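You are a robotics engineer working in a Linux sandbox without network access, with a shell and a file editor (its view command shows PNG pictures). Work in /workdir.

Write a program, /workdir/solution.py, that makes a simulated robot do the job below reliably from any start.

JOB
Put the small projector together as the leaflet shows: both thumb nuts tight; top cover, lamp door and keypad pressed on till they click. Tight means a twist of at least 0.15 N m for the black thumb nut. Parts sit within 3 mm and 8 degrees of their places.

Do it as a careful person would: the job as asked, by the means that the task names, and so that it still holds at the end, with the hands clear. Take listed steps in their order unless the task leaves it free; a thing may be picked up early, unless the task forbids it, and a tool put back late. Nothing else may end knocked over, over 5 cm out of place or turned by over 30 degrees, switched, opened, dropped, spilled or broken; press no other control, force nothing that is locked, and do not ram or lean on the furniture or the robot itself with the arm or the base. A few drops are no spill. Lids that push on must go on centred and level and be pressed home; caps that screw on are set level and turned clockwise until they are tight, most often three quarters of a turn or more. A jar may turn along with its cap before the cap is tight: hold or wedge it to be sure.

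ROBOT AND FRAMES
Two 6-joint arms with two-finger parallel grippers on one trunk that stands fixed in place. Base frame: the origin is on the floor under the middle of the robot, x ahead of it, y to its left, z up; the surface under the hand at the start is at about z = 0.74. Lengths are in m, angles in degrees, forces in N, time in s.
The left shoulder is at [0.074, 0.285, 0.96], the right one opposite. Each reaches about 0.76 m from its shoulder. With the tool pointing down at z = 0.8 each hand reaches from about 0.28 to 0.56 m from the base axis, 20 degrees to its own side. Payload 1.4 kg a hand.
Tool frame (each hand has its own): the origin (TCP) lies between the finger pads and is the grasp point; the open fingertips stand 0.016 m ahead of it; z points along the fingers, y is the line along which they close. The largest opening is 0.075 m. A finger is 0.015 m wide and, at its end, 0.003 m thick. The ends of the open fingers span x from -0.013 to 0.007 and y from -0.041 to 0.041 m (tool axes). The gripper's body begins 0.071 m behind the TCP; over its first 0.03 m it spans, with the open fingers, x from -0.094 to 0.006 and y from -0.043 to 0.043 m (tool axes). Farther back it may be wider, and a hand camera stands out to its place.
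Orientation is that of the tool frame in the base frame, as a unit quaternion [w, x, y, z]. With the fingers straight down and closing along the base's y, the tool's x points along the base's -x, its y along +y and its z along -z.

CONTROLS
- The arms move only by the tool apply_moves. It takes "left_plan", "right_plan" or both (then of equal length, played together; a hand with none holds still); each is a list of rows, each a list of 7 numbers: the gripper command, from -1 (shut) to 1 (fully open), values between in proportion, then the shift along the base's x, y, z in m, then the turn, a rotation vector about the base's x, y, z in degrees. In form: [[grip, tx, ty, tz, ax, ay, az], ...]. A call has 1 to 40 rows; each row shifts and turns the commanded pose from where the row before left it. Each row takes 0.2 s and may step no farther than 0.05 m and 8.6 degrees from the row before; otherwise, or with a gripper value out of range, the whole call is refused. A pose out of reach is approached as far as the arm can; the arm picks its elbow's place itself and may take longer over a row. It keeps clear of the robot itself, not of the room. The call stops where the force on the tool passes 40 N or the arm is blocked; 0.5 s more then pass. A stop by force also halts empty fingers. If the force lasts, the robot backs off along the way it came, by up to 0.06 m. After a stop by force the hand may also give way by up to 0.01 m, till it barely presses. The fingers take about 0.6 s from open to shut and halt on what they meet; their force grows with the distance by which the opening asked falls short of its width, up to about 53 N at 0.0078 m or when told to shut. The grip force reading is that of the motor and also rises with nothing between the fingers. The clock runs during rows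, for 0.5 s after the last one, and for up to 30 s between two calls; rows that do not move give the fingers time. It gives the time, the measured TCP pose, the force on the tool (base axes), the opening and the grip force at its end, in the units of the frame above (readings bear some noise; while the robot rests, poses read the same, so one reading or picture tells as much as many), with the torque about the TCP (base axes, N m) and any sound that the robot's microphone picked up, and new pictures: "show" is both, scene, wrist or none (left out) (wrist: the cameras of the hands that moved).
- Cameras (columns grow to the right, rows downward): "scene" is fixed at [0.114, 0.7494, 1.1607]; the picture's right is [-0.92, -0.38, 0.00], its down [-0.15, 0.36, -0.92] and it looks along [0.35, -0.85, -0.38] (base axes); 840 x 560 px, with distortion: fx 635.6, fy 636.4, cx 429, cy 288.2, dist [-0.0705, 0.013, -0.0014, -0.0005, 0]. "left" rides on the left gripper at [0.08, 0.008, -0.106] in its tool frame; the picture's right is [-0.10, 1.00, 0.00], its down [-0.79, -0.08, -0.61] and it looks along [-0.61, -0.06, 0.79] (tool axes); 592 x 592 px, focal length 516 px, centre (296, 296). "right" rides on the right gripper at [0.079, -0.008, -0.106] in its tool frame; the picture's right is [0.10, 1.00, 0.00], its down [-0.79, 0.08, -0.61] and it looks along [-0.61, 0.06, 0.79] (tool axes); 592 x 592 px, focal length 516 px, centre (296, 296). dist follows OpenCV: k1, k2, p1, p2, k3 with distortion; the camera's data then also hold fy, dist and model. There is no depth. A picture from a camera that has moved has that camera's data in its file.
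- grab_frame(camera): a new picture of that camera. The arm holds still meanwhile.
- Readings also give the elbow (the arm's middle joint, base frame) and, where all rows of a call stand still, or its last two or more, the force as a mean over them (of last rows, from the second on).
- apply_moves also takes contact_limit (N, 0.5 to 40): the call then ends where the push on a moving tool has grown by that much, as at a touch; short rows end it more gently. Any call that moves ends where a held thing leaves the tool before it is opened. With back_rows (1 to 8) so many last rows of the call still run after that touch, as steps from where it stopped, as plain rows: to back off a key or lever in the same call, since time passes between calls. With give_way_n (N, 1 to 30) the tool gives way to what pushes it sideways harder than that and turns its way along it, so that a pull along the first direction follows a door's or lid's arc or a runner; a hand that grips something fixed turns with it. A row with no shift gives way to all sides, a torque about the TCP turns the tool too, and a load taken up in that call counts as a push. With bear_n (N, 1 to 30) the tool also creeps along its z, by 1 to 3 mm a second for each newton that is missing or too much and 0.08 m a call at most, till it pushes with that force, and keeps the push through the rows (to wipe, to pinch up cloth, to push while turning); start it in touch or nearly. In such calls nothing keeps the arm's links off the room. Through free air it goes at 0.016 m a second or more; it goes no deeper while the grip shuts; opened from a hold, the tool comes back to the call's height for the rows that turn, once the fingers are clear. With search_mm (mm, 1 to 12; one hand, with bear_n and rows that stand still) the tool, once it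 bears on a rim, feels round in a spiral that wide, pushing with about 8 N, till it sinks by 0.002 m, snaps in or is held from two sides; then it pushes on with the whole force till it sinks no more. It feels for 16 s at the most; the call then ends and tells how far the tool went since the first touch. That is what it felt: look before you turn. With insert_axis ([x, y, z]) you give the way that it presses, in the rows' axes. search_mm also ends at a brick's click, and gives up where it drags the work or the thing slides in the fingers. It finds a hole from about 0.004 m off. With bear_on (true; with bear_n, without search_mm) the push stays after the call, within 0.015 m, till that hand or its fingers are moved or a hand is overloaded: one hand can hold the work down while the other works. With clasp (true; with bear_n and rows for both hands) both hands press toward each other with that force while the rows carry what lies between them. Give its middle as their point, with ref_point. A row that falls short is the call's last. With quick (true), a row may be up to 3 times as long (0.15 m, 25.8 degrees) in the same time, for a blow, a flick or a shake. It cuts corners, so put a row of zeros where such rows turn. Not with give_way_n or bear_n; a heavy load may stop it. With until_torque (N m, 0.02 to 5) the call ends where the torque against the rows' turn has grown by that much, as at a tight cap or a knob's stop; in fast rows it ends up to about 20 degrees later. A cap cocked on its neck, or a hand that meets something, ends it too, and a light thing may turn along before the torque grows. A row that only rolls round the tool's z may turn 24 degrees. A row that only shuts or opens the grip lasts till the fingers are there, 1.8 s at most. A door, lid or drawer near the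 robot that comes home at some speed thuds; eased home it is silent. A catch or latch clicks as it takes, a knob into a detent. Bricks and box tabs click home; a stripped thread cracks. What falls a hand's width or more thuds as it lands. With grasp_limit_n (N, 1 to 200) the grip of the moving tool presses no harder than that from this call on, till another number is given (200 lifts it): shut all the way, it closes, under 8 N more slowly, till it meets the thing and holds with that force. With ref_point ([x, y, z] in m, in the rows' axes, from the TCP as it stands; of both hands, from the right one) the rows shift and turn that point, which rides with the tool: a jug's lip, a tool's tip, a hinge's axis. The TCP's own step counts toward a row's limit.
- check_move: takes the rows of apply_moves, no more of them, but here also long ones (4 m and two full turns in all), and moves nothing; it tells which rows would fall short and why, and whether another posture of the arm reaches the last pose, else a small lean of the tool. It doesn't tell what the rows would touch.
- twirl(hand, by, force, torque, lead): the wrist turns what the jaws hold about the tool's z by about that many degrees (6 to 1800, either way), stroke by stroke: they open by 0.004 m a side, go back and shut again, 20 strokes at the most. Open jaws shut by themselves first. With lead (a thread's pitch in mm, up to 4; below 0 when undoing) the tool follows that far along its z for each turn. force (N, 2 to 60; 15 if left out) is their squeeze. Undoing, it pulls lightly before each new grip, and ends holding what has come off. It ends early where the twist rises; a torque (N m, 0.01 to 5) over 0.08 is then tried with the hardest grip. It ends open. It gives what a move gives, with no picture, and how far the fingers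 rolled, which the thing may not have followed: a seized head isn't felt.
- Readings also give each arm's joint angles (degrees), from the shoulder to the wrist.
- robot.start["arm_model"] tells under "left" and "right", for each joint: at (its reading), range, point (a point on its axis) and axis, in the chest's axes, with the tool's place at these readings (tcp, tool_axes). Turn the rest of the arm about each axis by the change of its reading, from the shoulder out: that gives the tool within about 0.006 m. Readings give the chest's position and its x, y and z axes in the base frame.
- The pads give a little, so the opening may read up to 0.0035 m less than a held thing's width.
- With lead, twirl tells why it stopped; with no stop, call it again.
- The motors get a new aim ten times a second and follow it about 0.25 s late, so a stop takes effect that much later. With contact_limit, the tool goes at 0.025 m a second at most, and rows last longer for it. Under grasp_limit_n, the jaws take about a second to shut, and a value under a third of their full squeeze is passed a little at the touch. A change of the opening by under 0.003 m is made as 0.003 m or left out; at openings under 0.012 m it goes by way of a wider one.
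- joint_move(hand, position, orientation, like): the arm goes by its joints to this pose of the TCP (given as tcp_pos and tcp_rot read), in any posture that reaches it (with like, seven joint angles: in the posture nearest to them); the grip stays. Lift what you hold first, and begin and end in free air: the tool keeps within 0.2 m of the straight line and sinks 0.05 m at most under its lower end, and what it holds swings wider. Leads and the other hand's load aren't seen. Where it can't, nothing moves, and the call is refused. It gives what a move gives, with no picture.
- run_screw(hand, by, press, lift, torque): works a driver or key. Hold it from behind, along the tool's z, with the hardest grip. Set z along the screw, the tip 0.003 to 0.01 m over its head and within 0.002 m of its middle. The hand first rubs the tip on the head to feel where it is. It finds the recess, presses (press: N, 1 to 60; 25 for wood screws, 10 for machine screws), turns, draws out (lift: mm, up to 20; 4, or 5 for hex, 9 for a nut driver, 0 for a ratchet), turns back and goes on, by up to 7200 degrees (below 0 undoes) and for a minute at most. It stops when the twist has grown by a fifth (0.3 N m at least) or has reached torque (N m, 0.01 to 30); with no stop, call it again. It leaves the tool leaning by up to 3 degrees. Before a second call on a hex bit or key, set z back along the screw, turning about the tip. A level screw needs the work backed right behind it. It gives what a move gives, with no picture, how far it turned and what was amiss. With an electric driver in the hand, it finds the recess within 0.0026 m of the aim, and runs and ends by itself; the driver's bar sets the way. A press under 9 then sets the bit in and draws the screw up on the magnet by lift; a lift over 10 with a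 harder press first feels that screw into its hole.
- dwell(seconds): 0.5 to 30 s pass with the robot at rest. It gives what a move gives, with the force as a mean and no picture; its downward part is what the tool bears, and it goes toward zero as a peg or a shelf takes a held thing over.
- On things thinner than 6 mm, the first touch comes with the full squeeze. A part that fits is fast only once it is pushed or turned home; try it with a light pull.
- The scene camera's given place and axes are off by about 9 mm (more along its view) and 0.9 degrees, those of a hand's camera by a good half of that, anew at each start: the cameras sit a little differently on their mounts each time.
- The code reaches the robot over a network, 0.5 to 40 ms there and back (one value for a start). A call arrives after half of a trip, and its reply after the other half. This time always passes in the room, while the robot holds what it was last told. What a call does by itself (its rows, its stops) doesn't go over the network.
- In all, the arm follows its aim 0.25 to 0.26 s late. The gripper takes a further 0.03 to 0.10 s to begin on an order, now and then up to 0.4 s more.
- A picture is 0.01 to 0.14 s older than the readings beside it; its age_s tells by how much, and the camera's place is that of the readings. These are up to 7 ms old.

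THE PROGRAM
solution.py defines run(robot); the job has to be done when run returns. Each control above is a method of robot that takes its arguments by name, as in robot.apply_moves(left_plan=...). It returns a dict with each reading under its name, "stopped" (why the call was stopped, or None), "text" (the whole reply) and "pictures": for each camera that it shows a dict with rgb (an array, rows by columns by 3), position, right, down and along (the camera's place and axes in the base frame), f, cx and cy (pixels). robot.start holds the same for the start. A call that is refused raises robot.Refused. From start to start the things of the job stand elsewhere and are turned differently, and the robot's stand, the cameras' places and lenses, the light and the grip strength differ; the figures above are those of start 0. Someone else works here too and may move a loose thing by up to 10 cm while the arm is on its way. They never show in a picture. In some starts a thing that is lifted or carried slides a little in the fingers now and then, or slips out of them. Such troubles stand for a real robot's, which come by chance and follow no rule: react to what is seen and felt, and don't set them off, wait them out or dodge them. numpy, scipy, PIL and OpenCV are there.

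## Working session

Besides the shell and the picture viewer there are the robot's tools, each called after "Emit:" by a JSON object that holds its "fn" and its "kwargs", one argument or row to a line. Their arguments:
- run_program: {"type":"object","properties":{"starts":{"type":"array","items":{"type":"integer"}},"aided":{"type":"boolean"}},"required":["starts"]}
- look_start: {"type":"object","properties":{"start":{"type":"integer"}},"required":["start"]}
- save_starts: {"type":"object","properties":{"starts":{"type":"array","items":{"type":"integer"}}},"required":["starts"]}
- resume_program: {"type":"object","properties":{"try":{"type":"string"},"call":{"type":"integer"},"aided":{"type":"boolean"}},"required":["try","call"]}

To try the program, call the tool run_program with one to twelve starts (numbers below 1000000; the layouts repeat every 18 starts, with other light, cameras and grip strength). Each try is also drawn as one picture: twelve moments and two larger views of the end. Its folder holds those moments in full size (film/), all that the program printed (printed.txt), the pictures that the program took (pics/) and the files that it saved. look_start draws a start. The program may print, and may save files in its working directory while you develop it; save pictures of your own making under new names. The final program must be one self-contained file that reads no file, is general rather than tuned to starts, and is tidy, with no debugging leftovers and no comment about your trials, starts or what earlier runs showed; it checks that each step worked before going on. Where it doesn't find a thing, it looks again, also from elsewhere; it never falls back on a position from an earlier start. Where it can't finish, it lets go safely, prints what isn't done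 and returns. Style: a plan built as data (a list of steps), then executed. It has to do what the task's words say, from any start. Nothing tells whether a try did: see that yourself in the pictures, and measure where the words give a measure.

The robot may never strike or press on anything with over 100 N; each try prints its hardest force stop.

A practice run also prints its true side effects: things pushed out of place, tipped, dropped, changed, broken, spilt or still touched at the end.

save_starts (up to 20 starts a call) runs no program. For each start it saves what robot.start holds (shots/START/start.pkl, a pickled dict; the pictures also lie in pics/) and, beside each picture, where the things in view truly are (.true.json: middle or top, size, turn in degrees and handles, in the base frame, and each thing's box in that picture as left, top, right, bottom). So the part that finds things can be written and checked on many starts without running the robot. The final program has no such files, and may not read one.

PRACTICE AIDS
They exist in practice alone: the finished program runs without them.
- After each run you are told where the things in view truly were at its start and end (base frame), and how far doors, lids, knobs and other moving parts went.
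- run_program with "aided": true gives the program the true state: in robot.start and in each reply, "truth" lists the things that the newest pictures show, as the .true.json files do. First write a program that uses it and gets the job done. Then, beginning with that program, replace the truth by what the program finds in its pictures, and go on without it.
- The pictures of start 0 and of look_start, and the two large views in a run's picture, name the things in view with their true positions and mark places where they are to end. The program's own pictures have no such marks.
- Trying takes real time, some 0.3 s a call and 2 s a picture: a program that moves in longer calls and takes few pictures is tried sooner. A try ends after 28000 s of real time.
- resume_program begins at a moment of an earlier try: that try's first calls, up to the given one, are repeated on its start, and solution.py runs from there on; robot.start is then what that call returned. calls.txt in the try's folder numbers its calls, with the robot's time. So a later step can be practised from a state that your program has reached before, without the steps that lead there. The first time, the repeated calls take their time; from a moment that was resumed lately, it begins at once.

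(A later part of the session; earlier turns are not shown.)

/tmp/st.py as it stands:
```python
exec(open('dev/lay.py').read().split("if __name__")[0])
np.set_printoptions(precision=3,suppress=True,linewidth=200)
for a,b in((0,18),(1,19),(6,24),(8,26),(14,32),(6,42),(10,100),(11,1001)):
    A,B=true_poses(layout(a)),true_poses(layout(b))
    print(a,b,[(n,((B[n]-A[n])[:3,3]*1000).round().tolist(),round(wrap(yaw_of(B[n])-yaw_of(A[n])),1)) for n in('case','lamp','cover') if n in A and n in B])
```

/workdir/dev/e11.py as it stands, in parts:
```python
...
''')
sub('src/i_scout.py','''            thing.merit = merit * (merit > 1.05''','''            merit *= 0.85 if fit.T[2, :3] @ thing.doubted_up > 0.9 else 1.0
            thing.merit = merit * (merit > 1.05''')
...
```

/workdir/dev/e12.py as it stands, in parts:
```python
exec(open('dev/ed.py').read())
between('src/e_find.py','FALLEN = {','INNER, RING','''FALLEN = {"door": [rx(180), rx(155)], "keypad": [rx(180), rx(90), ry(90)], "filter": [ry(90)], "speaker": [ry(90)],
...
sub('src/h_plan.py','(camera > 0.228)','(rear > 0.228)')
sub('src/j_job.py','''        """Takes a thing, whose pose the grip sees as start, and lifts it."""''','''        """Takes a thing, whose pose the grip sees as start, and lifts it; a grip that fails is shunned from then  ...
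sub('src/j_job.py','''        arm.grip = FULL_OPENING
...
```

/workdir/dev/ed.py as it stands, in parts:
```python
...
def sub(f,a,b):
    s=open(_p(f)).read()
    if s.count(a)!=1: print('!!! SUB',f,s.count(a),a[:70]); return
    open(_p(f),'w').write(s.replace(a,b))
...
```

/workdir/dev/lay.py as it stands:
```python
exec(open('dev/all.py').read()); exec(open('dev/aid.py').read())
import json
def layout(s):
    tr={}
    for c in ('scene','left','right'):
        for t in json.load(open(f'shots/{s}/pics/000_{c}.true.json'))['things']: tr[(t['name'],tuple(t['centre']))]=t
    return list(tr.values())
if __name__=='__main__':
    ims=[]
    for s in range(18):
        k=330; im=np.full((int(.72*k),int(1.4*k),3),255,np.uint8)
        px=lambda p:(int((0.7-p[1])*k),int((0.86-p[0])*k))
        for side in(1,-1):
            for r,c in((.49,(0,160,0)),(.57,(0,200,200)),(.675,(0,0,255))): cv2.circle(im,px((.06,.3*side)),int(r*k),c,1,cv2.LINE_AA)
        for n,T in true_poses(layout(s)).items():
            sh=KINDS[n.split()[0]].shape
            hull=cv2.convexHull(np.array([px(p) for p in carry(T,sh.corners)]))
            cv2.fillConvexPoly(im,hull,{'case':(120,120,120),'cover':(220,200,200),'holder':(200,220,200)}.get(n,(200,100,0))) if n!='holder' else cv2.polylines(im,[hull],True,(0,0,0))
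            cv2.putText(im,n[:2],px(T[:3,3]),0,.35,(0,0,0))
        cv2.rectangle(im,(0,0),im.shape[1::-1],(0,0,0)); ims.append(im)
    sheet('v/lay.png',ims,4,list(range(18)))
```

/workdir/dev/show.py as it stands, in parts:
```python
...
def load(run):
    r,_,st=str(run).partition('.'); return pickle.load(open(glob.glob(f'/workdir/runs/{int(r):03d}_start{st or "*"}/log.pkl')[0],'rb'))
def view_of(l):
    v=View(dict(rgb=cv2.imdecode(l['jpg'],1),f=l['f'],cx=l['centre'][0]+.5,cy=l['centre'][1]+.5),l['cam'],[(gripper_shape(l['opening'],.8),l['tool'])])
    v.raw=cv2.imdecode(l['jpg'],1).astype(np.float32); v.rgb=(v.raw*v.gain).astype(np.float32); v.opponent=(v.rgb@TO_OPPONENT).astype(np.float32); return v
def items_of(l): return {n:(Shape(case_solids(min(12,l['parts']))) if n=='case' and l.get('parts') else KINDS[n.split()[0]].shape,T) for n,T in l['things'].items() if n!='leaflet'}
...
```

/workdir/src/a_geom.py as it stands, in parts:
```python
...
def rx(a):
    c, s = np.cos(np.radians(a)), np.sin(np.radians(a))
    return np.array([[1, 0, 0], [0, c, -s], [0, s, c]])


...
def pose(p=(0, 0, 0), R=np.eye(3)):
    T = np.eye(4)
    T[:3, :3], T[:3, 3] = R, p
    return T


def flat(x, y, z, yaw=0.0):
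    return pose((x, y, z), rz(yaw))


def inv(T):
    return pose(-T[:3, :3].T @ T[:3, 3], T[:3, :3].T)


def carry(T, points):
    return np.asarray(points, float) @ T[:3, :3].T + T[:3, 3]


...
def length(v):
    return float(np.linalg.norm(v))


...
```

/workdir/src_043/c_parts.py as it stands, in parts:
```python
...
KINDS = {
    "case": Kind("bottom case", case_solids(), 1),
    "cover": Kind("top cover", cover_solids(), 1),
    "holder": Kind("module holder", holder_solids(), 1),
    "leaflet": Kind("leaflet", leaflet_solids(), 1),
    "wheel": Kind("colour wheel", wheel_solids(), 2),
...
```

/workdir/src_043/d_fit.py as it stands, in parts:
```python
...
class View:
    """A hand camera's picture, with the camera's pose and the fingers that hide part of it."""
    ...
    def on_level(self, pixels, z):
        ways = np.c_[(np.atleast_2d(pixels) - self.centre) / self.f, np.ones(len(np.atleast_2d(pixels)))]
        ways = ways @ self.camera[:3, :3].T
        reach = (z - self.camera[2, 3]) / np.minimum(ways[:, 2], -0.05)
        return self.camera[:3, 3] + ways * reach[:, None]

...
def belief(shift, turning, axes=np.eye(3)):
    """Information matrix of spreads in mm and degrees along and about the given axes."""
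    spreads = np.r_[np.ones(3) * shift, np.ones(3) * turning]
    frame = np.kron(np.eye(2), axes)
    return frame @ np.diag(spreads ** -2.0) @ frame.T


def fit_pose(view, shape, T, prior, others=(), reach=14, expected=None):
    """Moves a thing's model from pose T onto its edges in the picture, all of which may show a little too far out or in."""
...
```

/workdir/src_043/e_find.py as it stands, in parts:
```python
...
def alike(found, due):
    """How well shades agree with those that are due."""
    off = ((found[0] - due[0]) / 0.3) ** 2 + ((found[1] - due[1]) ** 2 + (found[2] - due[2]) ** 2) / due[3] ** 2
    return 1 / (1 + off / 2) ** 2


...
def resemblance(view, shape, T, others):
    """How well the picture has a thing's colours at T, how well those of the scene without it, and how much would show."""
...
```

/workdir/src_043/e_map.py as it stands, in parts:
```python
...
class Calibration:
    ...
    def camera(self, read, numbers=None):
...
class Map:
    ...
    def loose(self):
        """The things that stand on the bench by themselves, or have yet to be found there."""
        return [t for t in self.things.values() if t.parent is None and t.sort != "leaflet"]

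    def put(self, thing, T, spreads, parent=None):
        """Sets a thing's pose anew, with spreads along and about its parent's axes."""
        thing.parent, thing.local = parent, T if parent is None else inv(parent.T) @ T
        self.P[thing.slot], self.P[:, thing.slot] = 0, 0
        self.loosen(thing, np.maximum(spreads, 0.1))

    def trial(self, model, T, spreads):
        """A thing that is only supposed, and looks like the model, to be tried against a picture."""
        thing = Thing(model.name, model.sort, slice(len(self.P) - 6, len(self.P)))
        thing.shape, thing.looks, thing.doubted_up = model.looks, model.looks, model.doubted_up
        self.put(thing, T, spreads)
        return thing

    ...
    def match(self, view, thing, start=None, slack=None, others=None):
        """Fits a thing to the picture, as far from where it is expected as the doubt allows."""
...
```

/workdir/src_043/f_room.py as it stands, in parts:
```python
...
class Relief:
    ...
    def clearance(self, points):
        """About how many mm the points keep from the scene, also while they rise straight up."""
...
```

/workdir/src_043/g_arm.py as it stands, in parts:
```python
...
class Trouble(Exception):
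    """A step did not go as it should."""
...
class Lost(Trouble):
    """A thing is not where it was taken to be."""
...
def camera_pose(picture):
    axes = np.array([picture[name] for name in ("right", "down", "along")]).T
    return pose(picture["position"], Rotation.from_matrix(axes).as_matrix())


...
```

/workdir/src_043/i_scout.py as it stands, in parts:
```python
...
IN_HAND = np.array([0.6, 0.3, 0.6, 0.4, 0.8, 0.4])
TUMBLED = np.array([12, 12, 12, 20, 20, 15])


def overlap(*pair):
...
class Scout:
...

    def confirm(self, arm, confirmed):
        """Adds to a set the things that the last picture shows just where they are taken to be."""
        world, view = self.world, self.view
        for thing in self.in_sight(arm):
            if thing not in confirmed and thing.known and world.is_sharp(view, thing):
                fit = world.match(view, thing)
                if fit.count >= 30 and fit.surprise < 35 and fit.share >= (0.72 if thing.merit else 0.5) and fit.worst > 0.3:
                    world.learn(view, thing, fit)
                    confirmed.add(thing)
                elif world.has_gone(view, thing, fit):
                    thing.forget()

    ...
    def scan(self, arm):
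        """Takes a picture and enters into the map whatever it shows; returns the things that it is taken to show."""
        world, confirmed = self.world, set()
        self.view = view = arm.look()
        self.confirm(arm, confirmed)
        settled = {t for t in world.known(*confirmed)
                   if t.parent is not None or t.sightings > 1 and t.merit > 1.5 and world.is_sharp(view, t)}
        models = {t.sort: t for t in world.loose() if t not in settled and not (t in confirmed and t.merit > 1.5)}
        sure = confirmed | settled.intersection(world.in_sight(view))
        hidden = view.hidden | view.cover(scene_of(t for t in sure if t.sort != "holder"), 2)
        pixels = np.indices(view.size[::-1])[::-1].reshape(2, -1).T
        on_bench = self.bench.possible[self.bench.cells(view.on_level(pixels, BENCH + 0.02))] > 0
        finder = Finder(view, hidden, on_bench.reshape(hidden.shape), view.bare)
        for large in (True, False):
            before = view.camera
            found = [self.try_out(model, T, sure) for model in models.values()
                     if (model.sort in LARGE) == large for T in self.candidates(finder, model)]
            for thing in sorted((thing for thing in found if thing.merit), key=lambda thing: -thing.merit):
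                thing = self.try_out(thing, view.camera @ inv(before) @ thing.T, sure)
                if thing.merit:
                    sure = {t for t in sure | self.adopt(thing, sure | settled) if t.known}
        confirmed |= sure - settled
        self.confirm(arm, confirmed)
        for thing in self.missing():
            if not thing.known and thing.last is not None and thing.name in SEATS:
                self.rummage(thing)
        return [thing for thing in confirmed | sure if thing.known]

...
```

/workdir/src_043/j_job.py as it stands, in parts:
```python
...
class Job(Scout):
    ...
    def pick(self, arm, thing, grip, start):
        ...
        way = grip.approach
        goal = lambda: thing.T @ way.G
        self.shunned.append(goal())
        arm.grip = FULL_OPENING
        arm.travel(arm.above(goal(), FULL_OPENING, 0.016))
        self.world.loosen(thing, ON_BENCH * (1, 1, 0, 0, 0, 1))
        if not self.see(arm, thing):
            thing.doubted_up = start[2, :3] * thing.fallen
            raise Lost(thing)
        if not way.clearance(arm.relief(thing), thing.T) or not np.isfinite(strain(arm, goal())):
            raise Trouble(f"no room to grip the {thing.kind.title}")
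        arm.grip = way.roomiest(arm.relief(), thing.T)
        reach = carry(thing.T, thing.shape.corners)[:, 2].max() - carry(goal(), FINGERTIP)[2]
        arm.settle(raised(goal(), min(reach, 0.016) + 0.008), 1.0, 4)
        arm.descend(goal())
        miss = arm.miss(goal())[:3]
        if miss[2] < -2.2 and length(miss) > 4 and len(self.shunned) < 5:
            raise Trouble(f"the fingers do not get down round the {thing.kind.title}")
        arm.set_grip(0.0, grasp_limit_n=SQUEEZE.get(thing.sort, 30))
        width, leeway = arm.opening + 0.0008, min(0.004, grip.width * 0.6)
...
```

View /workdir/v/c.jpg

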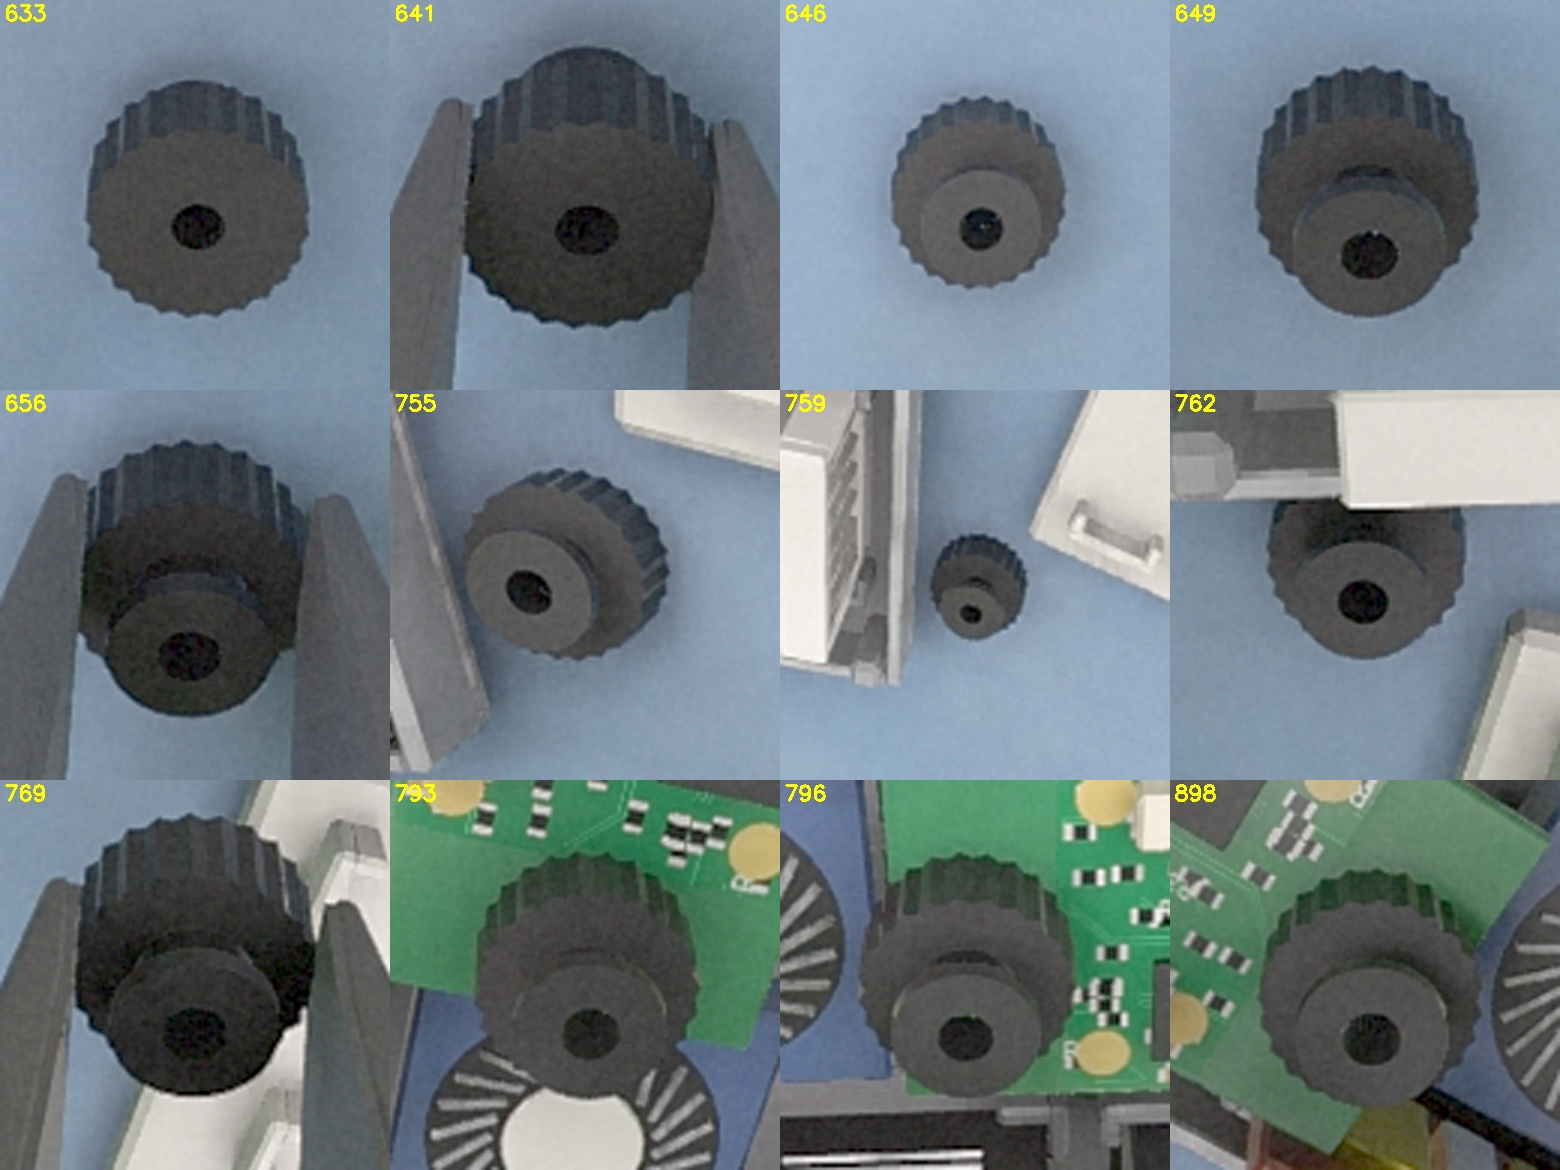

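```bash
cd /workdir; cat dev/nutcmp.py; echo ------; cat dev/flipit.py; echo -----; cat dev/flip.py | head -40; echo -----; cat runs/044_start512/pics/649_right.json; echo; cat src/g_arm.py; grep -n "" runs/044_start512/calls.txt | sed -n '595,640p'
```

```text
exec(open('/workdir/dev/st.py').read())
old={'nut':Kind("thumb nut", [rod((0, 0), 11.4, (8.4, 18), (36, 39, 43)), rod((0, 0), 7.4, (0, 8.4), (12, 15, 19)),rod((0, 0), 2.6, (17, 18.05), (7, 7, 8))], ROUND).shape,
 'door':Kind("lamp door", [box(28.5, 26.5, (6, 8.2), (150, 156, 166), 0.35), box(15.2, 3.4, (8.2, 19), (150, 156, 166), 1, 0.5),box(25.5, 23.5, (0, 6), (50, 58, 68), trust=0.3)], 2).shape}
R=collections.defaultdict(list)
for s in (300,301,303,305,309):
    for l in load(f'37.{s}'):
        v=None
        for n in ('nut 1','nut 2','door'):
            if n not in l['things']: continue
            T=l['things'][n]; p=carry(inv(l['cam']),T[:3,3])
            if p[2]<.05 or p[2]>.3 or max(abs(p[0]),abs(p[1]))>.5*p[2]: continue
            v=v or view_of(l); it=items_of(l); others=[x for k,x in it.items() if k!=n and length(x[1][:3,3]-T[:3,3])<.25]; k=n.split()[0]
            a,b=(fit_pose(v,sh,T,belief(2,2),others,8,T) for sh in (old[k],KINDS[k].shape))
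            if a.count<25: continue
            R[k,'held' if l['held']==n else 'bench' if T[2,3]<.75 else 'on'].append((a.share,b.share,a.worst,b.worst,a.count,b.count,length(twist(a.T,T)[:3]),length(twist(b.T,T)[:3]),length(twist(a.T,b.T)[:3])))
np.set_printoptions(precision=2)
for k,v in R.items(): v=np.array(v); print(k,len(v),v.mean(0),'min',v[:,:2].min(0),'max d',v[:,-1].max().round(2))
------

# ======== practice only: turns parts over on purpose, then has the program right them
def upset(job,name):
    thing=job.world[name]; job.find(thing)
    for arm in job.arms.values():
        if arm.held is not None: job.put_away(arm)
    thing.tries=getattr(thing,'tries',0)+1
    if is_upturned(thing.T) or thing.tries>3: return True
    r=Route(job,thing,thing.T[None],bench_cost); corners,bare=thing.shape.corners,Relief([],0.0); options=[]
    for cost,arm,grip,start in grip_options(job,thing.sort,thing.T,r.relief)+([] if lean_of(thing.T)>45 else grip_options(job,thing.sort,thing.T,r.relief,True)):
        if grip.approach is not grip or abs(grip.G[2,1])>.1: continue
        for angle,way in itertools.product((180,155,135,125,115,108,102,96,90),BOTH):
            R=turn(grip.G[:3,1]*angle*way); e=corners[(corners@R[2]).argmin()]; m=R@thing.kind.middle; T=pose((-m[0],-m[1],-R[2]@e),R)
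            if grip.clearance(bare,raised(T,-.001)) and abs(tilt_of(T@grip.G))<64 and (T@grip.G)[2,2]<0: options.append((cost-angle/2.5,arm,grip,start,T)); break
    for _,arm,grip,start,T in sorted(options,key=lambda o:o[0])[:12]:
        poses,crowd=r.free_spots(T); wide=Grip(grip.G,FULL_OPENING)
        i,c=cheapest(bench_cost(arm,poses@grip.G)+6*crowd+40*np.maximum(0,poses[...,0,3]-.5),lambda *i:SQUEEZE_COST[wide.clearance(r.relief,poses[i])],200)
        if i:
            job.pick(arm,thing,grip,start); job.see(arm); thing.fallen=True; job.set_down(arm,poses[i]); return False
    say('cannot upset',name); return True
def right(job,name):
    thing=job.world[name]; job.find(thing); say('  NOW',name,'lean %.0f'%lean_of(thing.T),[(t['name'],t.get('tilt')) for t in DEV['truth'] or [] if thing.kind.title.split()[-1] in t['name']])
    if lean_of(thing.T)<10 and not job.holding(thing): return True
    thing.hops=min(thing.hops,2); job.set_aside(thing,job.world['case'].T); return False
ATTEMPTS=9
PLAN[2:]=[Step(f'{f.__name__} {n}',f,(n,)) for n in ('door','video','mains','nut 1','keypad') for f in (upset,right)]
_carry3=carry_out
def carry_out(job,step):
    why=_carry3(job,step)
    if why and step in PLAN[2:]:
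        print('FAILED',step.words,why); say('FAILED',step.words,why)
        try: job.recover(); job.stand_clear()
        except Exception as e: say('cleanup',e)
        for t in job.missing(): t.searches=9
        return None
    return why
-----
exec(open('/workdir/dev/st.py').read())
import time
for kind in FALLEN:
    rest=stances(kind)[-1]
    out=[]
    for g in lying_grips(kind,rest):
        T=raised(rest,BENCH); ok=g.clearance(Relief([]),T) and g.clearance(Relief([(KINDS[kind].shape,T)]),T)
        if not ok: continue
        e=on_edge(kind,g) if is_upturned(rest) else None
        out.append((round(g.width*1000),round(tilt_of(T@g.G)),None if e is None else (round(lean_of(e)),round(tilt_of(e@g.G)))))
    print(kind,sorted(set(out),key=str))
-----
{"position": [0.4155, 0.0281, 0.885], "right": [0.8532, 0.5216, -0.0081], "down": [0.4029, -0.649, 0.6454], "along": [0.3313, -0.5539, -0.7638], "f": 516.0, "cx": 296.0, "cy": 296.0, "age_s": 0.032}


# ---------------------------------------------------------------- the arms

LONGEST, EASY_REACH, HEADROOM = 0.5157, 0.495, 0.018
MOST_LAG = np.array([9, 9, 10, 2, 2.5, 1.5])
SLACK = np.array([0.7, 0.7, 0.7, 0.7, 0.8, 0.9])
STIFFNESS = np.radians([80, 80, 80, 10, 10, 10])
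PUSHES, FIRM_PUSH = (8, 14, 19, 24, 29, 33, 36), 24


class Trouble(Exception):
    """A step did not go as it should."""


class Impossible(Exception):
    """The work cannot go on."""


class Lost(Trouble):
    """A thing is not where it was taken to be."""

    def __init__(self, thing):
        super().__init__(f"the {thing.kind.title} is not where it was")
        self.thing = thing


def tool_turn(yaw, tilt=0.0):
    """The tool pointing down, its camera behind it, and tilted ahead in the direction of yaw."""
    return rz(yaw) @ ry(-tilt) @ DOWN


def camera_pose(picture):
    axes = np.array([picture[name] for name in ("right", "down", "along")]).T
    return pose(picture["position"], Rotation.from_matrix(axes).as_matrix())


def tool_pose(reply, hand):
    w, x, y, z = reply[hand + "_tcp_rot"]
    return pose(reply[hand + "_tcp_pos"], Rotation.from_quat([x, y, z, w]).as_matrix())


def within_reach(side, posture, reach):
    """The pose of a posture, with the wrist drawn in and the hand tipped up as far as the joints need."""
    posture = posture.copy()
    posture[1] = min(posture[1], np.sqrt(reach ** 2 - posture[2] ** 2))
    posture[3] -= max(0.0, joints_at(side, posture)[3] - JOINT_HIGH[3] + 2)
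    return pose_of(side, posture)


def levelled(side, postures):
    """A way through postures on which the hand tilts no more than its two ends ask, if the wrist allows that."""
    first, last = (pose_of(side, posture) for posture in postures[[0, -1]])
    last, way = flat(0, 0, 0, -yaw_of(last @ inv(first))) @ last, postures.copy()
    for t, posture in zip(np.linspace(0, 1, len(way)), way):
        wrist = pose_of(side, posture) @ flat(-HAND_OFFSET, 0, -HAND_LENGTH)
        R = blend(first, last, t)[:3, :3]
        wrist[:3, :3] = rz(yaw_of(wrist[:3, :3] @ R.T)) @ R
        posture[3:] = posture_of(side, wrist @ flat(HAND_OFFSET, 0, HAND_LENGTH))[3:]
    q = joints_at(side, way.T).T[:, 4:]
    allowed = np.all((q > JOINT_LOW[4:]) & (q < JOINT_HIGH[4:])) and np.abs(np.diff(way[:, 3:], axis=0)).max() < 20
    return way if allowed else postures


class Arm:
    """Moves one hand to true poses, and takes its pictures."""

    def __init__(self, robot, hand, world):
        self.robot, self.hand, self.side, self.world = robot, hand, SIDES[hand], world
        self.eye, self.gain, self.heard = world.eyes[hand], None, ""
        self.held = self.hold = self.origin = None
        self.take_in(robot.start)
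        self.aim, self.bias, self.grip = self.read, np.zeros(6), FULL_OPENING

    def take_in(self, reply):
        self.reply, self.read = reply, tool_pose(reply, self.hand)
        self.opening = reply[self.hand + "_opening"]
        self.force, self.torque = (reply[self.hand + name][2] for name in ("_contact_force", "_wrist_torque"))
        self.heard += str(reply.get("heard") or "")
        self.eye.set_reading(self.read)

    @property
    def T(self):
        return self.eye.T

    @property
    def easy_reach(self):
        return min(EASY_REACH, EASY_REACH + 0.007 - self.eye.overreach)

    def play(self, path, pace=1.0, **options):
        """Runs through poses as the arm reads them, and openings of the jaws; tells why it stopped early, if it did."""
        rows = []
        for item in path:
            if np.ndim(item) == 0:
                self.grip, item = item, self.aim
            shift, turning = item[:3, 3] - self.aim[:3, 3], turn_of(item[:3, :3] @ self.aim[:3, :3].T)
            q = np.array([joints_of(self.side, shifted(T, (self.eye.overreach / 2, 0, 0))) for T in (item, self.aim)])
            bending = np.ptp(q, axis=0)[1:4].max() / np.clip((q[:, 2].min() - 25) / 4, 1.2, 9)
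            n = int(np.ceil(max(1, max(length(shift) / 0.049, length(turning) / 8.5) / pace, bending)))
            grip = float(np.clip(2 * self.grip / FULL_OPENING - 1, -1, 1))
            rows += [[grip, *(shift / n).tolist(), *(turning / n).tolist()]] * n
            self.aim = item
        if pace > 1:
            options["quick"] = True
        for first in range(0, len(rows), 40):
            self.take_in(self.robot.apply_moves(**{self.hand + "_plan": rows[first:first + 40]}, **options))
            why = self.reply["stopped"] or next((text for key, text in self.reply.items() if "out of reach" in key), None)
            if why:
                self.resync()
                return why
        return None

    def move(self, path, **options):
        why = self.play(path, **options)
        if why:
            raise Trouble(why)

    def rest(self):
        """Waits till the arm stands still."""
        for _ in range(4):
            before = self.read
            self.play([self.grip])
            if gap_between(before, self.read)[0] < 0.001:
                break

    def resync(self):
        self.aim, self.bias = self.read, np.clip(self.bias, -MOST_LAG, MOST_LAG)

    def retrim(self):
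        """In free air: renews the trim of the aim wherever it is off by more than friction explains."""
        lag = twist(self.aim, self.read)
        self.bias = np.where(np.abs(lag - self.bias) > (5, 5, 5, 1.5, 1.5, 1.5), lag, self.bias)

    def aim_for(self, T, push=0.0):
        """What to command so that the soft joints hold the tool at T while it pushes straight down."""
        aim = twisted(self.eye.reading_for(T), self.bias)
        q = joints_of(self.side, aim)
        here = tool_of(self.side, q)
        levers = np.array([(tool_of(self.side, q + step) - here)[2, 3] for step in np.eye(6) * 0.1]) / np.radians(0.1)
        return tool_of(self.side, q - push * levers / STIFFNESS) @ inv(here) @ aim

    def go(self, T, **options):
        """Straight to a true pose."""
        self.move([self.aim_for(T)], **options)

    def set_grip(self, opening, **options):
        self.move([opening], **options)

    def path_between(self, A, B, level, step):
        """Poses from above A to above B at a height of the tool's centre; the joints turn evenly, or keep a load level."""
        ends = [raised(E, max(0.0, level - E[2, 3])) for E in (A, B)]
        first, last = (posture_of(self.side, E) for E in ends)
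        n = int(np.ceil(max(1, np.abs(first - last)[[0, 3, 4, 5]].max() / 160 / step, gap_between(*ends)[0] / step)))
        postures, path = np.linspace(first, last, n + 1), []
        stretch = {k: np.clip(length(posture_of(self.side, E)[1:3]), self.easy_reach, LONGEST) for k, E in ((0, A), (n, B))}
        for k, posture in enumerate(postures if self.held is None else levelled(self.side, postures)):
            posture[2] += max(0.0, level - pose_of(self.side, posture)[2, 3])
            path.append(within_reach(self.side, posture, stretch.get(k, self.easy_reach)))
        return path

    def outline(self, opening=None):
        """Points on the hand and on what it holds, in the tool's frame."""
        points = gripper_points(max(self.opening, self.grip) if opening is None else opening)[::4]
        if self.held is None:
            return points
        return np.vstack([points, carry(self.held.local, box_points(self.held.shape))])

    def surroundings(self, *without):
        return scene_of(t for t in self.world.known(*without) if not t.rides_with(self.eye))

    def relief(self, *without):
        return Relief(self.surroundings(*without))

    @property
    def droop(self):
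        """How far the end of a large load may sink if it turns in the fingers."""
        return 0.016 * (self.held is not None and self.held.sort in LARGE)

    def above(self, T, opening=None, spare=0.006):
        """The pose T, raised until the hand and its load are above all that is near."""
        return raised(T, max(0.0, self.relief().rise(carry(T, self.outline(opening))) + spare + self.droop))

    def safe_level(self, T):
        """The lowest height of the tool's centre at which it passes over everything on its way to T."""
        relief, points, level = self.relief(), self.outline(), min(self.T[2, 3], T[2, 3])
        for P in self.path_between(self.T, T, level, 0.012):
            level = max(level, P[2, 3] + relief.rise(carry(P, points)) + HEADROOM + self.droop)
        return level

    def travel(self, T, level=0.0):
        """To a true pose, over all that is known and no lower than level."""
        level = max(level, self.safe_level(T), (BENCH + 0.08) * (self.held is None))
        self.retrim()
        goal = self.aim_for(T)
        level += max(goal[2, 3] - T[2, 3], self.aim[2, 3] - self.T[2, 3])
        path = self.path_between(self.aim, goal, level, 0.04 if self.held is None else 0.027)
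        if path[0][2, 3] > self.aim[2, 3] + 0.005:
            path.insert(0, path[0])
        if path[-1][2, 3] > goal[2, 3] + 0.015:
            path += [path[-1], raised(goal, 0.01)]
        self.move(path + [goal])
        self.rest()

    def draw_back(self):
        """Up above all that is near, and in from full stretch."""
        posture = posture_of(self.side, self.aim_for(self.above(self.T, spare=0.015)))
        self.move([within_reach(self.side, posture, reach) for reach in (LONGEST, self.easy_reach)], pace=0.3)

    def miss(self, T):
        return twist(self.eye.reading_for(T), self.read)

    def descend(self, T, pace=0.2):
        """Straight down to a pose, making up for what friction holds back."""
        self.go(T, pace=pace)
        lag = self.miss(T)[2]
        if lag < -1.2:
            self.bias[2] += max(lag, -5.0)
            self.go(T, pace=pace)

    def settle(self, T, tolerance, tries=6):
        """Comes down to a pose, every joint from the same side each time, and trims the aim until it is met."""
        trims = [self.bias]
        for _ in range(tries):
            goal = self.aim_for(T)
            q = joints_of(self.side, goal)
            up = joints_of(self.side, raised(goal, 0.002)) - q
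            away = up + np.where(up < -0.02, -1, 1) * SLACK
            run_in = [tool_of(self.side, q + away * share) @ inv(tool_of(self.side, q)) @ goal for share in (1, 1, 0.6, 0.25)]
            self.move(run_in + [goal])
            miss = self.miss(T)
            if length(miss[:2]) < tolerance and abs(miss[2]) < 1.5 + tolerance and length(miss[3:]) < 0.2 + 0.6 * tolerance:
                return
            self.bias = self.bias + miss * (1.0 if length(miss[:3]) > 1.5 else 0.7)
            trims.append(self.bias)
            if length((trims[-1] - trims[1])[:3]) > 15 or length(miss[:3]) > 32:
                self.bias = trims[0]
                raise Trouble(f"something is in the way of the {self.hand} hand")

    def push(self, T):
        """Bears down firmly at a pose, and harder still till a catch is heard."""
        for force in PUSHES:
            if self.play([self.aim_for(T, force)], pace=0.3) or self.clicked and force >= FIRM_PUSH:
                break
        self.play([self.aim_for(T)], pace=0.4)

    @property
    def clicked(self):
        """Whether a catch was heard to take, and not to let go since."""
        return self.heard.rfind("snap") > self.heard.rfind("pop")

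    def look(self):
        picture = self.robot.grab_frame(camera=self.hand)["pictures"][self.hand]
        view = View(picture, np.eye(4), gain=self.gain)
        self.gain = view.gain
        view.eye, view.read = self.eye, self.read
        view.mask = gripper_shape(self.opening, 0.8)
        self.world.attend(view)
        return view

    def find_fingers(self):
        """Learns where the open fingers are before the camera, from another side if need be; returns the view."""
        best = Fit(None)
        for yaw in (0, -30, 30):
            if yaw:
                self.go(self.T @ flat(0, 0, 0, yaw))
            view = self.look()
            shape, due = gripper_shape(self.opening), view.camera @ inv(self.eye.mount)
            view.fingers = []
            for nearer in (-0.008, 0, 0.008):
                fit = fit_pose(view, shape, shifted(due, view.camera[:3, 2] * nearer), belief(6, 0.4), (), 45, due)
                fit = fit_pose(view, shape, fit.T, belief(6, 0.4), (), 10, due)
                fit.T = inv(view.camera) @ fit.T
                best = max(best, fit, key=lambda fit: fit.share)
            if best.share > 0.65:
                break
        if best.share < 0.3:
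            raise Impossible(f"the {self.hand} camera does not show the fingers")
        self.eye.fingers = best.T
        self.eye.set_reading(self.read)
        self.world.aim(view)
        return view
595:595 821.4 s apply_moves
596:596 822.5 s apply_moves
597:597 822.5 s grab_frame
598:598 824.7 s apply_moves
599:599 825.4 s apply_moves
600:600 825.4 s grab_frame
601:601 827.3 s apply_moves
602:602 828.9 s apply_moves
603:603 829.8 s apply_moves
604:604 831.5 s apply_moves
605:605 832.2 s apply_moves
606:606 832.2 s grab_frame
607:607 839.0 s apply_moves
608:608 839.7 s apply_moves
609:609 839.7 s grab_frame
610:610 841.6 s apply_moves
611:611 843.1 s apply_moves
612:612 844.6 s apply_moves
613:613 844.6 s grab_frame
614:614 846.6 s apply_moves
615:615 848.2 s apply_moves
616:616 849.5 s apply_moves
617:617 849.5 s grab_frame
618:618 851.5 s apply_moves
619:619 853.0 s apply_moves
620:620 854.5 s apply_moves
621:621 856.0 s apply_moves
622:622 856.0 s grab_frame
623:623 857.9 s apply_moves
624:624 857.9 s grab_frame
625:625 859.8 s apply_moves
626:626 861.3 s apply_moves
627:627 862.7 s apply_moves
628:628 864.2 s apply_moves
629:629 865.9 s apply_moves
630:630 867.4 s apply_moves
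631:631 868.8 s apply_moves
632:632 870.3 s apply_moves
633:633 871.8 s apply_moves
634:634 873.3 s apply_moves
635:635 874.6 s apply_moves
636:636 874.6 s grab_frame
637:637 876.8 s apply_moves
638:638 878.3 s apply_moves
639:639 879.9 s apply_moves
640:640 881.2 s apply_moves
```

```bash
cd /workdir; cat dev/st.py | head -30; ls runs/*/log.pkl | tail -45 | tr '\n' ' '; cat > dev/nutflip.py <<'E'
exec(open('/workdir/dev/st.py').read())
import json,glob
from PIL import Image
np.set_printoptions(precision=2,suppress=True)
K=KINDS['nut']; FLIP=pose(K.middle)@pose((0,0,0),rx(180))@pose(-K.middle)
def both(v,T,others):
    out=[]
    for P in (T,T@FLIP):
        pr=belief(3,2.0); f=fit_pose(v,K.shape,P,pr,others,14,P); f=fit_pose(v,K.shape,f.T,pr,others,7,P)
        out.append(f)
    return out
def pic(run,n,x,y,z):
    f=glob.glob(f'runs/{run}/pics/{n:03d}_*.png')[0]; j=json.load(open(f[:-3]+'json')); j['rgb']=np.array(Image.open(f).convert('RGB'))
    v=View(j,camera_pose(j)); 
    best=None
    way=v.on_level([x,y],0.0)[0]-v.camera[:3,3]; way/=length(way)
    for d in np.arange(.11,.36,.01):
        T=pose(v.camera[:3,3]+way*d-K.middle); a,b=both(v,T,[])
        if best is None or max(a.share,b.share)>max(best[0].share,best[1].share): best=a,b,d
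    a,b,d=best; print(n,'d %.2f upright %.2f/%.2f/%d flipped %.2f/%.2f/%d'%(d,a.share,a.worst,a.count,b.share,b.worst,b.count),'res',np.array([resemblance(v,K.shape,f.T,[])[0] for f in (a,b)]))
for a in [(633,301,241),(646,331,144),(649,311,249),(755,54,153),(759,191,150),(762,280,218),(793,305,235),(796,305,245),(898,312,238)]: pic('044_start512',*a,0)
E
timeout 300 python dev/nutflip.py
```

```text
# helpers: state('35.37',4) -> job restored offline
exec(open('/workdir/dev/show.py').read().split("if __name__")[0])
import io,zlib
class Dummy:
    Refused=RuntimeError
def state(run,i):
    r,s=run.split('.'); d=pickle.load(open(f'/workdir/runs/{int(r):03d}_start{s}/state{i}.pkl','rb'))
    class Up(pickle.Unpickler):
        def persistent_load(s,p): return Dummy() if p[0]=='robot' else globals()[p[1]] if p[0]=='cls' else KINDS[p[1]] if p[0]=='kind' else KINDS[p[1]].shape
    j=Up(io.BytesIO(zlib.decompress(d['job']))).load(); b=j.bench
    b.points=b.CORNER+np.moveaxis(np.indices(b.SIZE),0,-1)*b.CELL; b.ground=np.dstack([b.points,np.full(b.SIZE,BENCH)]).reshape(-1,3)
    j.view=next(iter(j.lookouts.values()))
    j.world['case'].shape=Shape(case_solids(min(12,sum(t.fitted for t in j.world.known()))))
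    return j
np.set_printoptions(precision=1,suppress=True,linewidth=220)
runs/036_start59/log.pkl runs/036_start61/log.pkl runs/036_start62/log.pkl runs/036_start63/log.pkl runs/036_start64/log.pkl runs/036_start68/log.pkl runs/037_start300/log.pkl runs/037_start301/log.pkl runs/037_start302/log.pkl runs/037_start303/log.pkl runs/037_start304/log.pkl runs/037_start305/log.pkl runs/037_start307/log.pkl runs/037_start309/log.pkl runs/037_start312/log.pkl runs/037_start313/log.pkl runs/038_start10/log.pkl runs/038_start11/log.pkl runs/038_start12/log.pkl runs/038_start2/log.pkl runs/038_start3/log.pkl runs/038_start4/log.pkl runs/038_start5/log.pkl runs/038_start8/log.pkl runs/039_start10/log.pkl runs/039_start12/log.pkl runs/039_start2/log.pkl runs/039_start4/log.pkl runs/040_start12/log.pkl runs/040_start3/log.pkl runs/040_start5/log.pkl runs/040_start9/log.pkl runs/041_start396/log.pkl runs/041_start397/log.pkl runs/041_start398/log.pkl runs/041_start400/log.pkl runs/041_start401/log.pkl runs/041_start402/log.pkl runs/041_start403/log.pkl runs/041_start404/log.pkl runs/041_start405/log.pkl runs/041_start406/log.pkl runs/041_start407/log.pkl runs/041_start410/log.pkl runs/042_start407/log.pkl 633 d 0.17 upright 0.99/0.98/119 flipped 0.55/0.53/137 res [0.67 0.64]
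646 d 0.21 upright 0.66/0.64/112 flipped 0.98/0.97/108 res [0.66 0.66]
649 d 0.16 upright 0.57/0.52/121 flipped 0.95/0.94/136 res [0.5  0.61]
755 d 0.23 upright 0.65/0.56/113 flipped 0.80/0.71/128 res [0.65 0.64]
759 d 0.32 upright 0.40/0.33/108 flipped 0.48/0.33/125 res [0.37 0.39]
762 d 0.19 upright 0.43/0.31/110 flipped 0.63/0.51/134 res [0.44 0.5 ]
793 d 0.16 upright 0.24/0.25/103 flipped 0.34/0.34/133 res [0.42 0.55]
796 d 0.17 upright 0.24/0.21/102 flipped 0.50/0.45/137 res [0.5  0.61]
898 d 0.16 upright 0.17/0.21/121 flipped 0.45/0.42/131 res [0.56 0.57]
```

```bash
cd /workdir; cat > /tmp/fix.py <<'E'
exec(open('dev/ed.py').read())
sub('src/i_scout.py','''        models = {t.sort: t for t in world.loose() if t not in settled and not (t in confirmed and t.merit > 1.5)}
''','''        sought = [t for t in world.loose() if t not in settled and not (t in confirmed and t.merit > 1.5)]
        models = {t.sort: t for t in sorted(sought, key=lambda t: (t.fallen, t.last is not None))}
''')
sub('src/i_scout.py','''    def confirm(self, arm, confirmed):
''','''    def check_way_up(self, thing):
        """Makes sure from the last picture, a close one, which end of a standing thumb nut is up; from afar both look alike."""
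        world, view, middle = self.world, self.view, flat(*thing.kind.middle)
        over, others = thing.T @ middle @ pose((0, 0, 0), rx(180)) @ inv(middle), world.others(view, thing)
        as_taken, turned = (world.match(view, world.trial(thing, T, UPENDED), T, others=others).share for T in (thing.T, over))
        if turned > max(0.55, as_taken + 0.15):
            world.put(thing, over, UPENDED)
            raise Trouble(f"the {thing.kind.title} stands on its other end")

    def confirm(self, arm, confirmed):
''')
sub('src/i_scout.py','''TUMBLED = np.array([12, 12, 12, 20, 20, 15])
''','''TUMBLED = np.array([12, 12, 12, 20, 20, 15])
UPENDED = np.array([3, 3, 1, 1, 1, 1])
''')
sub('src/j_job.py','''            raise Lost(thing)
        if not way.clearance(''','''            raise Lost(thing)
        if thing.sort == "nut" and abs(thing.T[2, 2]) > 0.9:
            self.check_way_up(thing)
        if not way.clearance(''')
E
cat dev/ed.py; python /tmp/fix.py; diff -r src src_043; cat dev/show.py | head -30
cat > dev/nutflip2.py <<'E'
exec(open('/workdir/dev/nutflip.py').read().split('def pic')[0])
R=[]
for run in sys.argv[1:]:
    for i,l in enumerate(load(run)):
        for n in ('nut 1','nut 2'):
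            if n not in l['things'] or l['held']: continue
            T=l['things'][n]; p=carry(inv(l['cam']),T[:3,3]); q=carry(inv(l['tool']),T[:3,3])
            if p[2]<.05 or p[2]>.26 or max(abs(p[0]),abs(p[1]))>.3*p[2] or T[2,3]>.765 or abs(T[2,2])<.9: continue
            v=view_of(l); it=items_of(l); others=[x for k,x in it.items() if k!=n and length(x[1][:3,3]-T[:3,3])<.25]
            a,b=both(v,T,others); R.append((a.share,b.share))
            if b.share>a.share-.1 or T[2,2]<0: print(run,i,n,'up' if T[2,2]>0 else 'DOWN','d %.2f  %.2f %.2f'%(p[2],a.share,b.share),a.count)
R=np.array(R); print(len(R),R.mean(0),'least margin',np.sort(R[:,0]-R[:,1])[:8])
E
timeout 280 python dev/nutflip2.py 37.300 37.301 37.302 37.303 37.304 37.305 37.307 37.309 37.312 37.313 41.396 41.397 41.398 41.400 41.401 41.402 41.403 41.404 41.405 41.406 41.407 41.410 38.10 38.2 38.3 38.4 38.5 38.8 39.10 39.2 39.4 39.12 40.12 40.3 40.5 40.9; grep -h -E "NOW nut|STEP.*nut|FAILED" runs/03[89]_start*/trace.txt runs/040_start*/trace.txt | cut -c1-110 | head -90
```

```text
import os
def _p(f): return f'/workdir/{f}' if '/' in f else f'/workdir/src/{f}'
def sub(f,a,b):
    s=open(_p(f)).read()
    if s.count(a)!=1: print('!!! SUB',f,s.count(a),a[:70]); return
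    open(_p(f),'w').write(s.replace(a,b))
def between(f,a,b,new):
    "replaces from the start of a up to the start of b"
    s=open(_p(f)).read()
    if s.count(a)!=1 or b not in s[s.index(a)+1:]: print('!!! BETWEEN',f,s.count(a),a[:70]); return
    i=s.index(a); j=s.index(b,i+1); open(_p(f),'w').write(s[:i]+new+s[j:])
diff -r src/i_scout.py src_043/i_scout.py
7d6
< UPENDED = np.array([3, 3, 1, 1, 1, 1])
67,75d65
<     def check_way_up(self, thing):
<         """Makes sure from the last picture, a close one, which end of a standing thumb nut is up; from afar both look alike."""
<         world, view, middle = self.world, self.view, flat(*thing.kind.middle)
<         over, others = thing.T @ middle @ pose((0, 0, 0), rx(180)) @ inv(middle), world.others(view, thing)
<         as_taken, turned = (world.match(view, world.trial(thing, T, UPENDED), T, others=others).share for T in (thing.T, over))
<         if turned > max(0.55, as_taken + 0.15):
<             world.put(thing, over, UPENDED)
<             raise Trouble(f"the {thing.kind.title} stands on its other end")
< 
169,170c159
<         sought = [t for t in world.loose() if t not in settled and not (t in confirmed and t.merit > 1.5)]
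<         models = {t.sort: t for t in sorted(sought, key=lambda t: (t.fallen, t.last is not None))}
---
>         models = {t.sort: t for t in world.loose() if t not in settled and not (t in confirmed and t.merit > 1.5)}
diff -r src/j_job.py src_043/j_job.py
38,39d37
<         if thing.sort == "nut" and abs(thing.T[2, 2]) > 0.9:
<             self.check_way_up(thing)
# show.py run i j k ... : overlays of the believed poses on logged pictures
exec(open('/workdir/dev/all.py').read())
import glob
def load(run):
    r,_,st=str(run).partition('.'); return pickle.load(open(glob.glob(f'/workdir/runs/{int(r):03d}_start{st or "*"}/log.pkl')[0],'rb'))
def view_of(l):
    v=View(dict(rgb=cv2.imdecode(l['jpg'],1),f=l['f'],cx=l['centre'][0]+.5,cy=l['centre'][1]+.5),l['cam'],[(gripper_shape(l['opening'],.8),l['tool'])])
    v.raw=cv2.imdecode(l['jpg'],1).astype(np.float32); v.rgb=(v.raw*v.gain).astype(np.float32); v.opponent=(v.rgb@TO_OPPONENT).astype(np.float32); return v
def items_of(l): return {n:(Shape(case_solids(min(12,l['parts']))) if n=='case' and l.get('parts') else KINDS[n.split()[0]].shape,T) for n,T in l['things'].items() if n!='leaflet'}
if __name__=='__main__':
    a=[x for x in sys.argv[2:] if x[0]!='-']; o=dict(x[1:].split('=') for x in sys.argv[2:] if x[0]=='-')
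    L=load(sys.argv[1]); ims=[]; box_=eval(o.get('box','(0,0,592,440)'))
    for i in a:
        if ':' in i: L=load(i.split(':')[0]); i=i.split(':')[1]
        l=L[int(i.rstrip('r'))]; ims.append(overlay(view_of(l),[] if i[-1]=='r' else list(items_of(l).values()),box_=box_,zoom=float(o.get('z',1.3))))
    sheet('/workdir/v/s.jpg',ims,int(o.get('c',2)),a)
37.307 119 nut 1 up d 0.20  0.92 0.88 108
41.397 108 nut 2 up d 0.19  0.00 0.43 0
41.400 109 nut 2 up d 0.23  1.00 1.00 17
41.404 87 nut 1 up d 0.23  0.00 0.00 0
38.8 24 nut 1 up d 0.22  0.00 0.45 0
39.2 105 nut 1 up d 0.19  0.96 0.99 104
39.2 109 nut 1 DOWN d 0.15  0.00 0.00 0
39.2 112 nut 1 DOWN d 0.15  0.00 0.00 0
39.2 115 nut 1 DOWN d 0.15  0.86 0.37 169
39.2 118 nut 1 DOWN d 0.15  0.86 0.31 180
39.2 119 nut 1 DOWN d 0.15  0.84 0.32 114
39.12 163 nut 1 DOWN d 0.12  0.79 0.25 213
39.12 164 nut 1 DOWN d 0.13  0.81 0.27 215
39.12 172 nut 1 up d 0.16  0.94 0.86 90
40.12 65 nut 1 DOWN d 0.13  0.83 0.29 215
40.12 66 nut 1 DOWN d 0.13  0.82 0.31 192
40.12 73 nut 1 up d 0.16  0.93 0.89 99
40.3 64 nut 1 DOWN d 0.14  0.81 0.22 203
40.3 65 nut 1 DOWN d 0.14  0.88 0.27 207
40.3 77 nut 1 up d 0.17  0.87 0.86 92
40.5 28 nut 1 up d 0.21  0.99 0.91 77
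40.5 84 nut 1 DOWN d 0.14  0.81 0.18 167
40.9 65 nut 1 DOWN d 0.13  0.81 0.27 213
40.9 66 nut 1 DOWN d 0.14  0.81 0.19 173
212 [0.93 0.55] least margin [-0.45 -0.43 -0.03  0.    0.    0.    0.    0.01]
 954.8 STEP 14 put on the first thumb nut call 632
1009.2 STEP 16 put on the second thumb nut call 671
 991.7 FAILED fit the blower stopped in row 3 (right hand): the force on the tool passed its limit at 42 N (th
1480.1 FAILED fit the ballast card the ballast card is nowhere to be seen
1235.1 STEP 14 put on the first thumb nut call 830
1290.9 STEP 16 put on the second thumb nut call 867
1348.3 FAILED fit the loudspeaker the loudspeaker is not where it was
1504.0 STEP 14 put on the first thumb nut call 1006
1558.5 STEP 16 put on the second thumb nut call 1044
1352.3 FAILED fit the filter the filter is not where it was
2013.4 FAILED put on the video board the video board is nowhere to be seen
1281.2 STEP 14 put on the first thumb nut call 905
1484.5 FAILED put on the first thumb nut the thumb nut is not where it was
1491.5 STEP 16 put on the second thumb nut call 1063
1427.3 FAILED fit the mains board the mains board is nowhere to be seen
2022.4 STEP 14 put on the first thumb nut call 1424
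2219.0 FAILED put on the first thumb nut the thumb nut is not where it was
 429.6 FAILED fit the colour wheel no grip reaches the colour wheel
1248.7 STEP 14 put on the first thumb nut call 883
1300.2 STEP 16 put on the second thumb nut call 920
1803.7 FAILED put on the second thumb nut the thumb nut is nowhere to be seen
 516.0 STEP 8 upset nut 1 call 318
 552.5 STEP 9 right nut 1 call 340
 552.5   NOW nut 1 lean 0 [('black thumb nut', 0), ('black thumb nut', 90)]
 869.7 FAILED upset door the lamp door is not where it was
 707.2 FAILED upset mains the mains board is nowhere to be seen
 712.7 FAILED right mains the mains board is nowhere to be seen
 917.0 STEP 8 upset nut 1 call 605
 977.0 STEP 9 right nut 1 call 646
 977.0   NOW nut 1 lean 180 [('black thumb nut', 0), ('black thumb nut', 180)]
1005.8   NOW nut 1 lean 90 [('black thumb nut', 0), ('black thumb nut', 90)]
1036.1   NOW nut 1 lean 0 [('black thumb nut', 0), ('black thumb nut', 0)]
1083.7 FAILED upset keypad there is no room for the keypad
1258.1 FAILED upset door the lamp door is not where it was
 663.8 STEP 8 upset nut 1 call 442
 743.1 STEP 9 right nut 1 call 498
 743.1   NOW nut 1 lean 180 [('black thumb nut', 180), ('black thumb nut', 0)]
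 757.5   NOW nut 1 lean 180 [('black thumb nut', 180), ('black thumb nut', 0)]
 772.5   NOW nut 1 lean 180 [('black thumb nut', 180), ('black thumb nut', 0)]
 798.9   NOW nut 1 lean 180 []
 825.5   NOW nut 1 lean 90 [('black thumb nut', 90), ('black thumb nut', 0)]
 855.7   NOW nut 1 lean 90 [('black thumb nut', 90), ('black thumb nut', 0)]
 882.6   NOW nut 1 lean 0 [('black thumb nut', 0), ('black thumb nut', 0)]
1173.6 FAILED upset door the lamp door is not where it was
 409.9 FAILED right mains the mains board is not where it was
 733.8 FAILED right video there is no room for the video board
 735.2 STEP 8 upset nut 1 call 465
 743.2 FAILED upset nut 1 there is no room for the video board
 744.2 STEP 9 right nut 1 call 474
 744.2   NOW nut 1 lean 0 [('black thumb nut', 0), ('black thumb nut', 0)]
 752.2 FAILED upset keypad there is no room for the video board
 761.2 FAILED upset door there is no room for the video board
 433.7 STEP 8 upset nut 1 call 273
 497.6 STEP 9 right nut 1 call 314
 497.6   NOW nut 1 lean 180 []
 520.6   NOW nut 1 lean 90 [('black thumb nut', 0), ('black thumb nut', 90)]
 548.3   NOW nut 1 lean 0 [('black thumb nut', 0), ('black thumb nut', 0)]
 439.5 STEP 8 upset nut 1 call 274
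 513.7 STEP 9 right nut 1 call 320
 513.7   NOW nut 1 lean 180 []
 549.9   NOW nut 1 lean 90 [('black thumb nut', 90), ('black thumb nut', 0)]
 562.5   NOW nut 1 lean 90 [('black thumb nut', 90), ('black thumb nut', 0)]
 597.5   NOW nut 1 lean 90 [('black thumb nut', 90), ('black thumb nut', 0)]
 623.2   NOW nut 1 lean 0 [('black thumb nut', 0), ('black thumb nut', 0)]
1146.6 FAILED upset keypad the keypad is nowhere to be seen
1152.9 FAILED right keypad the keypad is nowhere to be seen
 563.8 STEP 8 upset nut 1 call 361
 627.0 STEP 9 right nut 1 call 405
 627.0   NOW nut 1 lean 180 []
 655.5   NOW nut 1 lean 90 [('black thumb nut', 90), ('black thumb nut', 0)]
 685.8   NOW nut 1 lean 90 [('black thumb nut', 90), ('black thumb nut', 0)]
 714.3   NOW nut 1 lean 0 [('black thumb nut', 0), ('black thumb nut', 0)]
 474.5 STEP 8 upset nut 1 call 271
 540.4 STEP 9 right nut 1 call 313
 540.4   NOW nut 1 lean 180 []
 563.4   NOW nut 1 lean 90 [('black thumb nut', 90), ('black thumb nut', 0)]
 574.0   NOW nut 1 lean 90 [('black thumb nut', 90), ('black thumb nut', 0)]
 577.9   NOW nut 1 lean 90 [('black thumb nut', 90), ('black thumb nut', 0)]
 582.6 FAILED right nut 1 row 1 (row 1: the arm would meet the robot's body; short by 0.004 m and 0.0 degrees)
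1136.8 FAILED upset keypad the keypad is nowhere to be seen
1142.8 FAILED right keypad the keypad is nowhere to be seen
```

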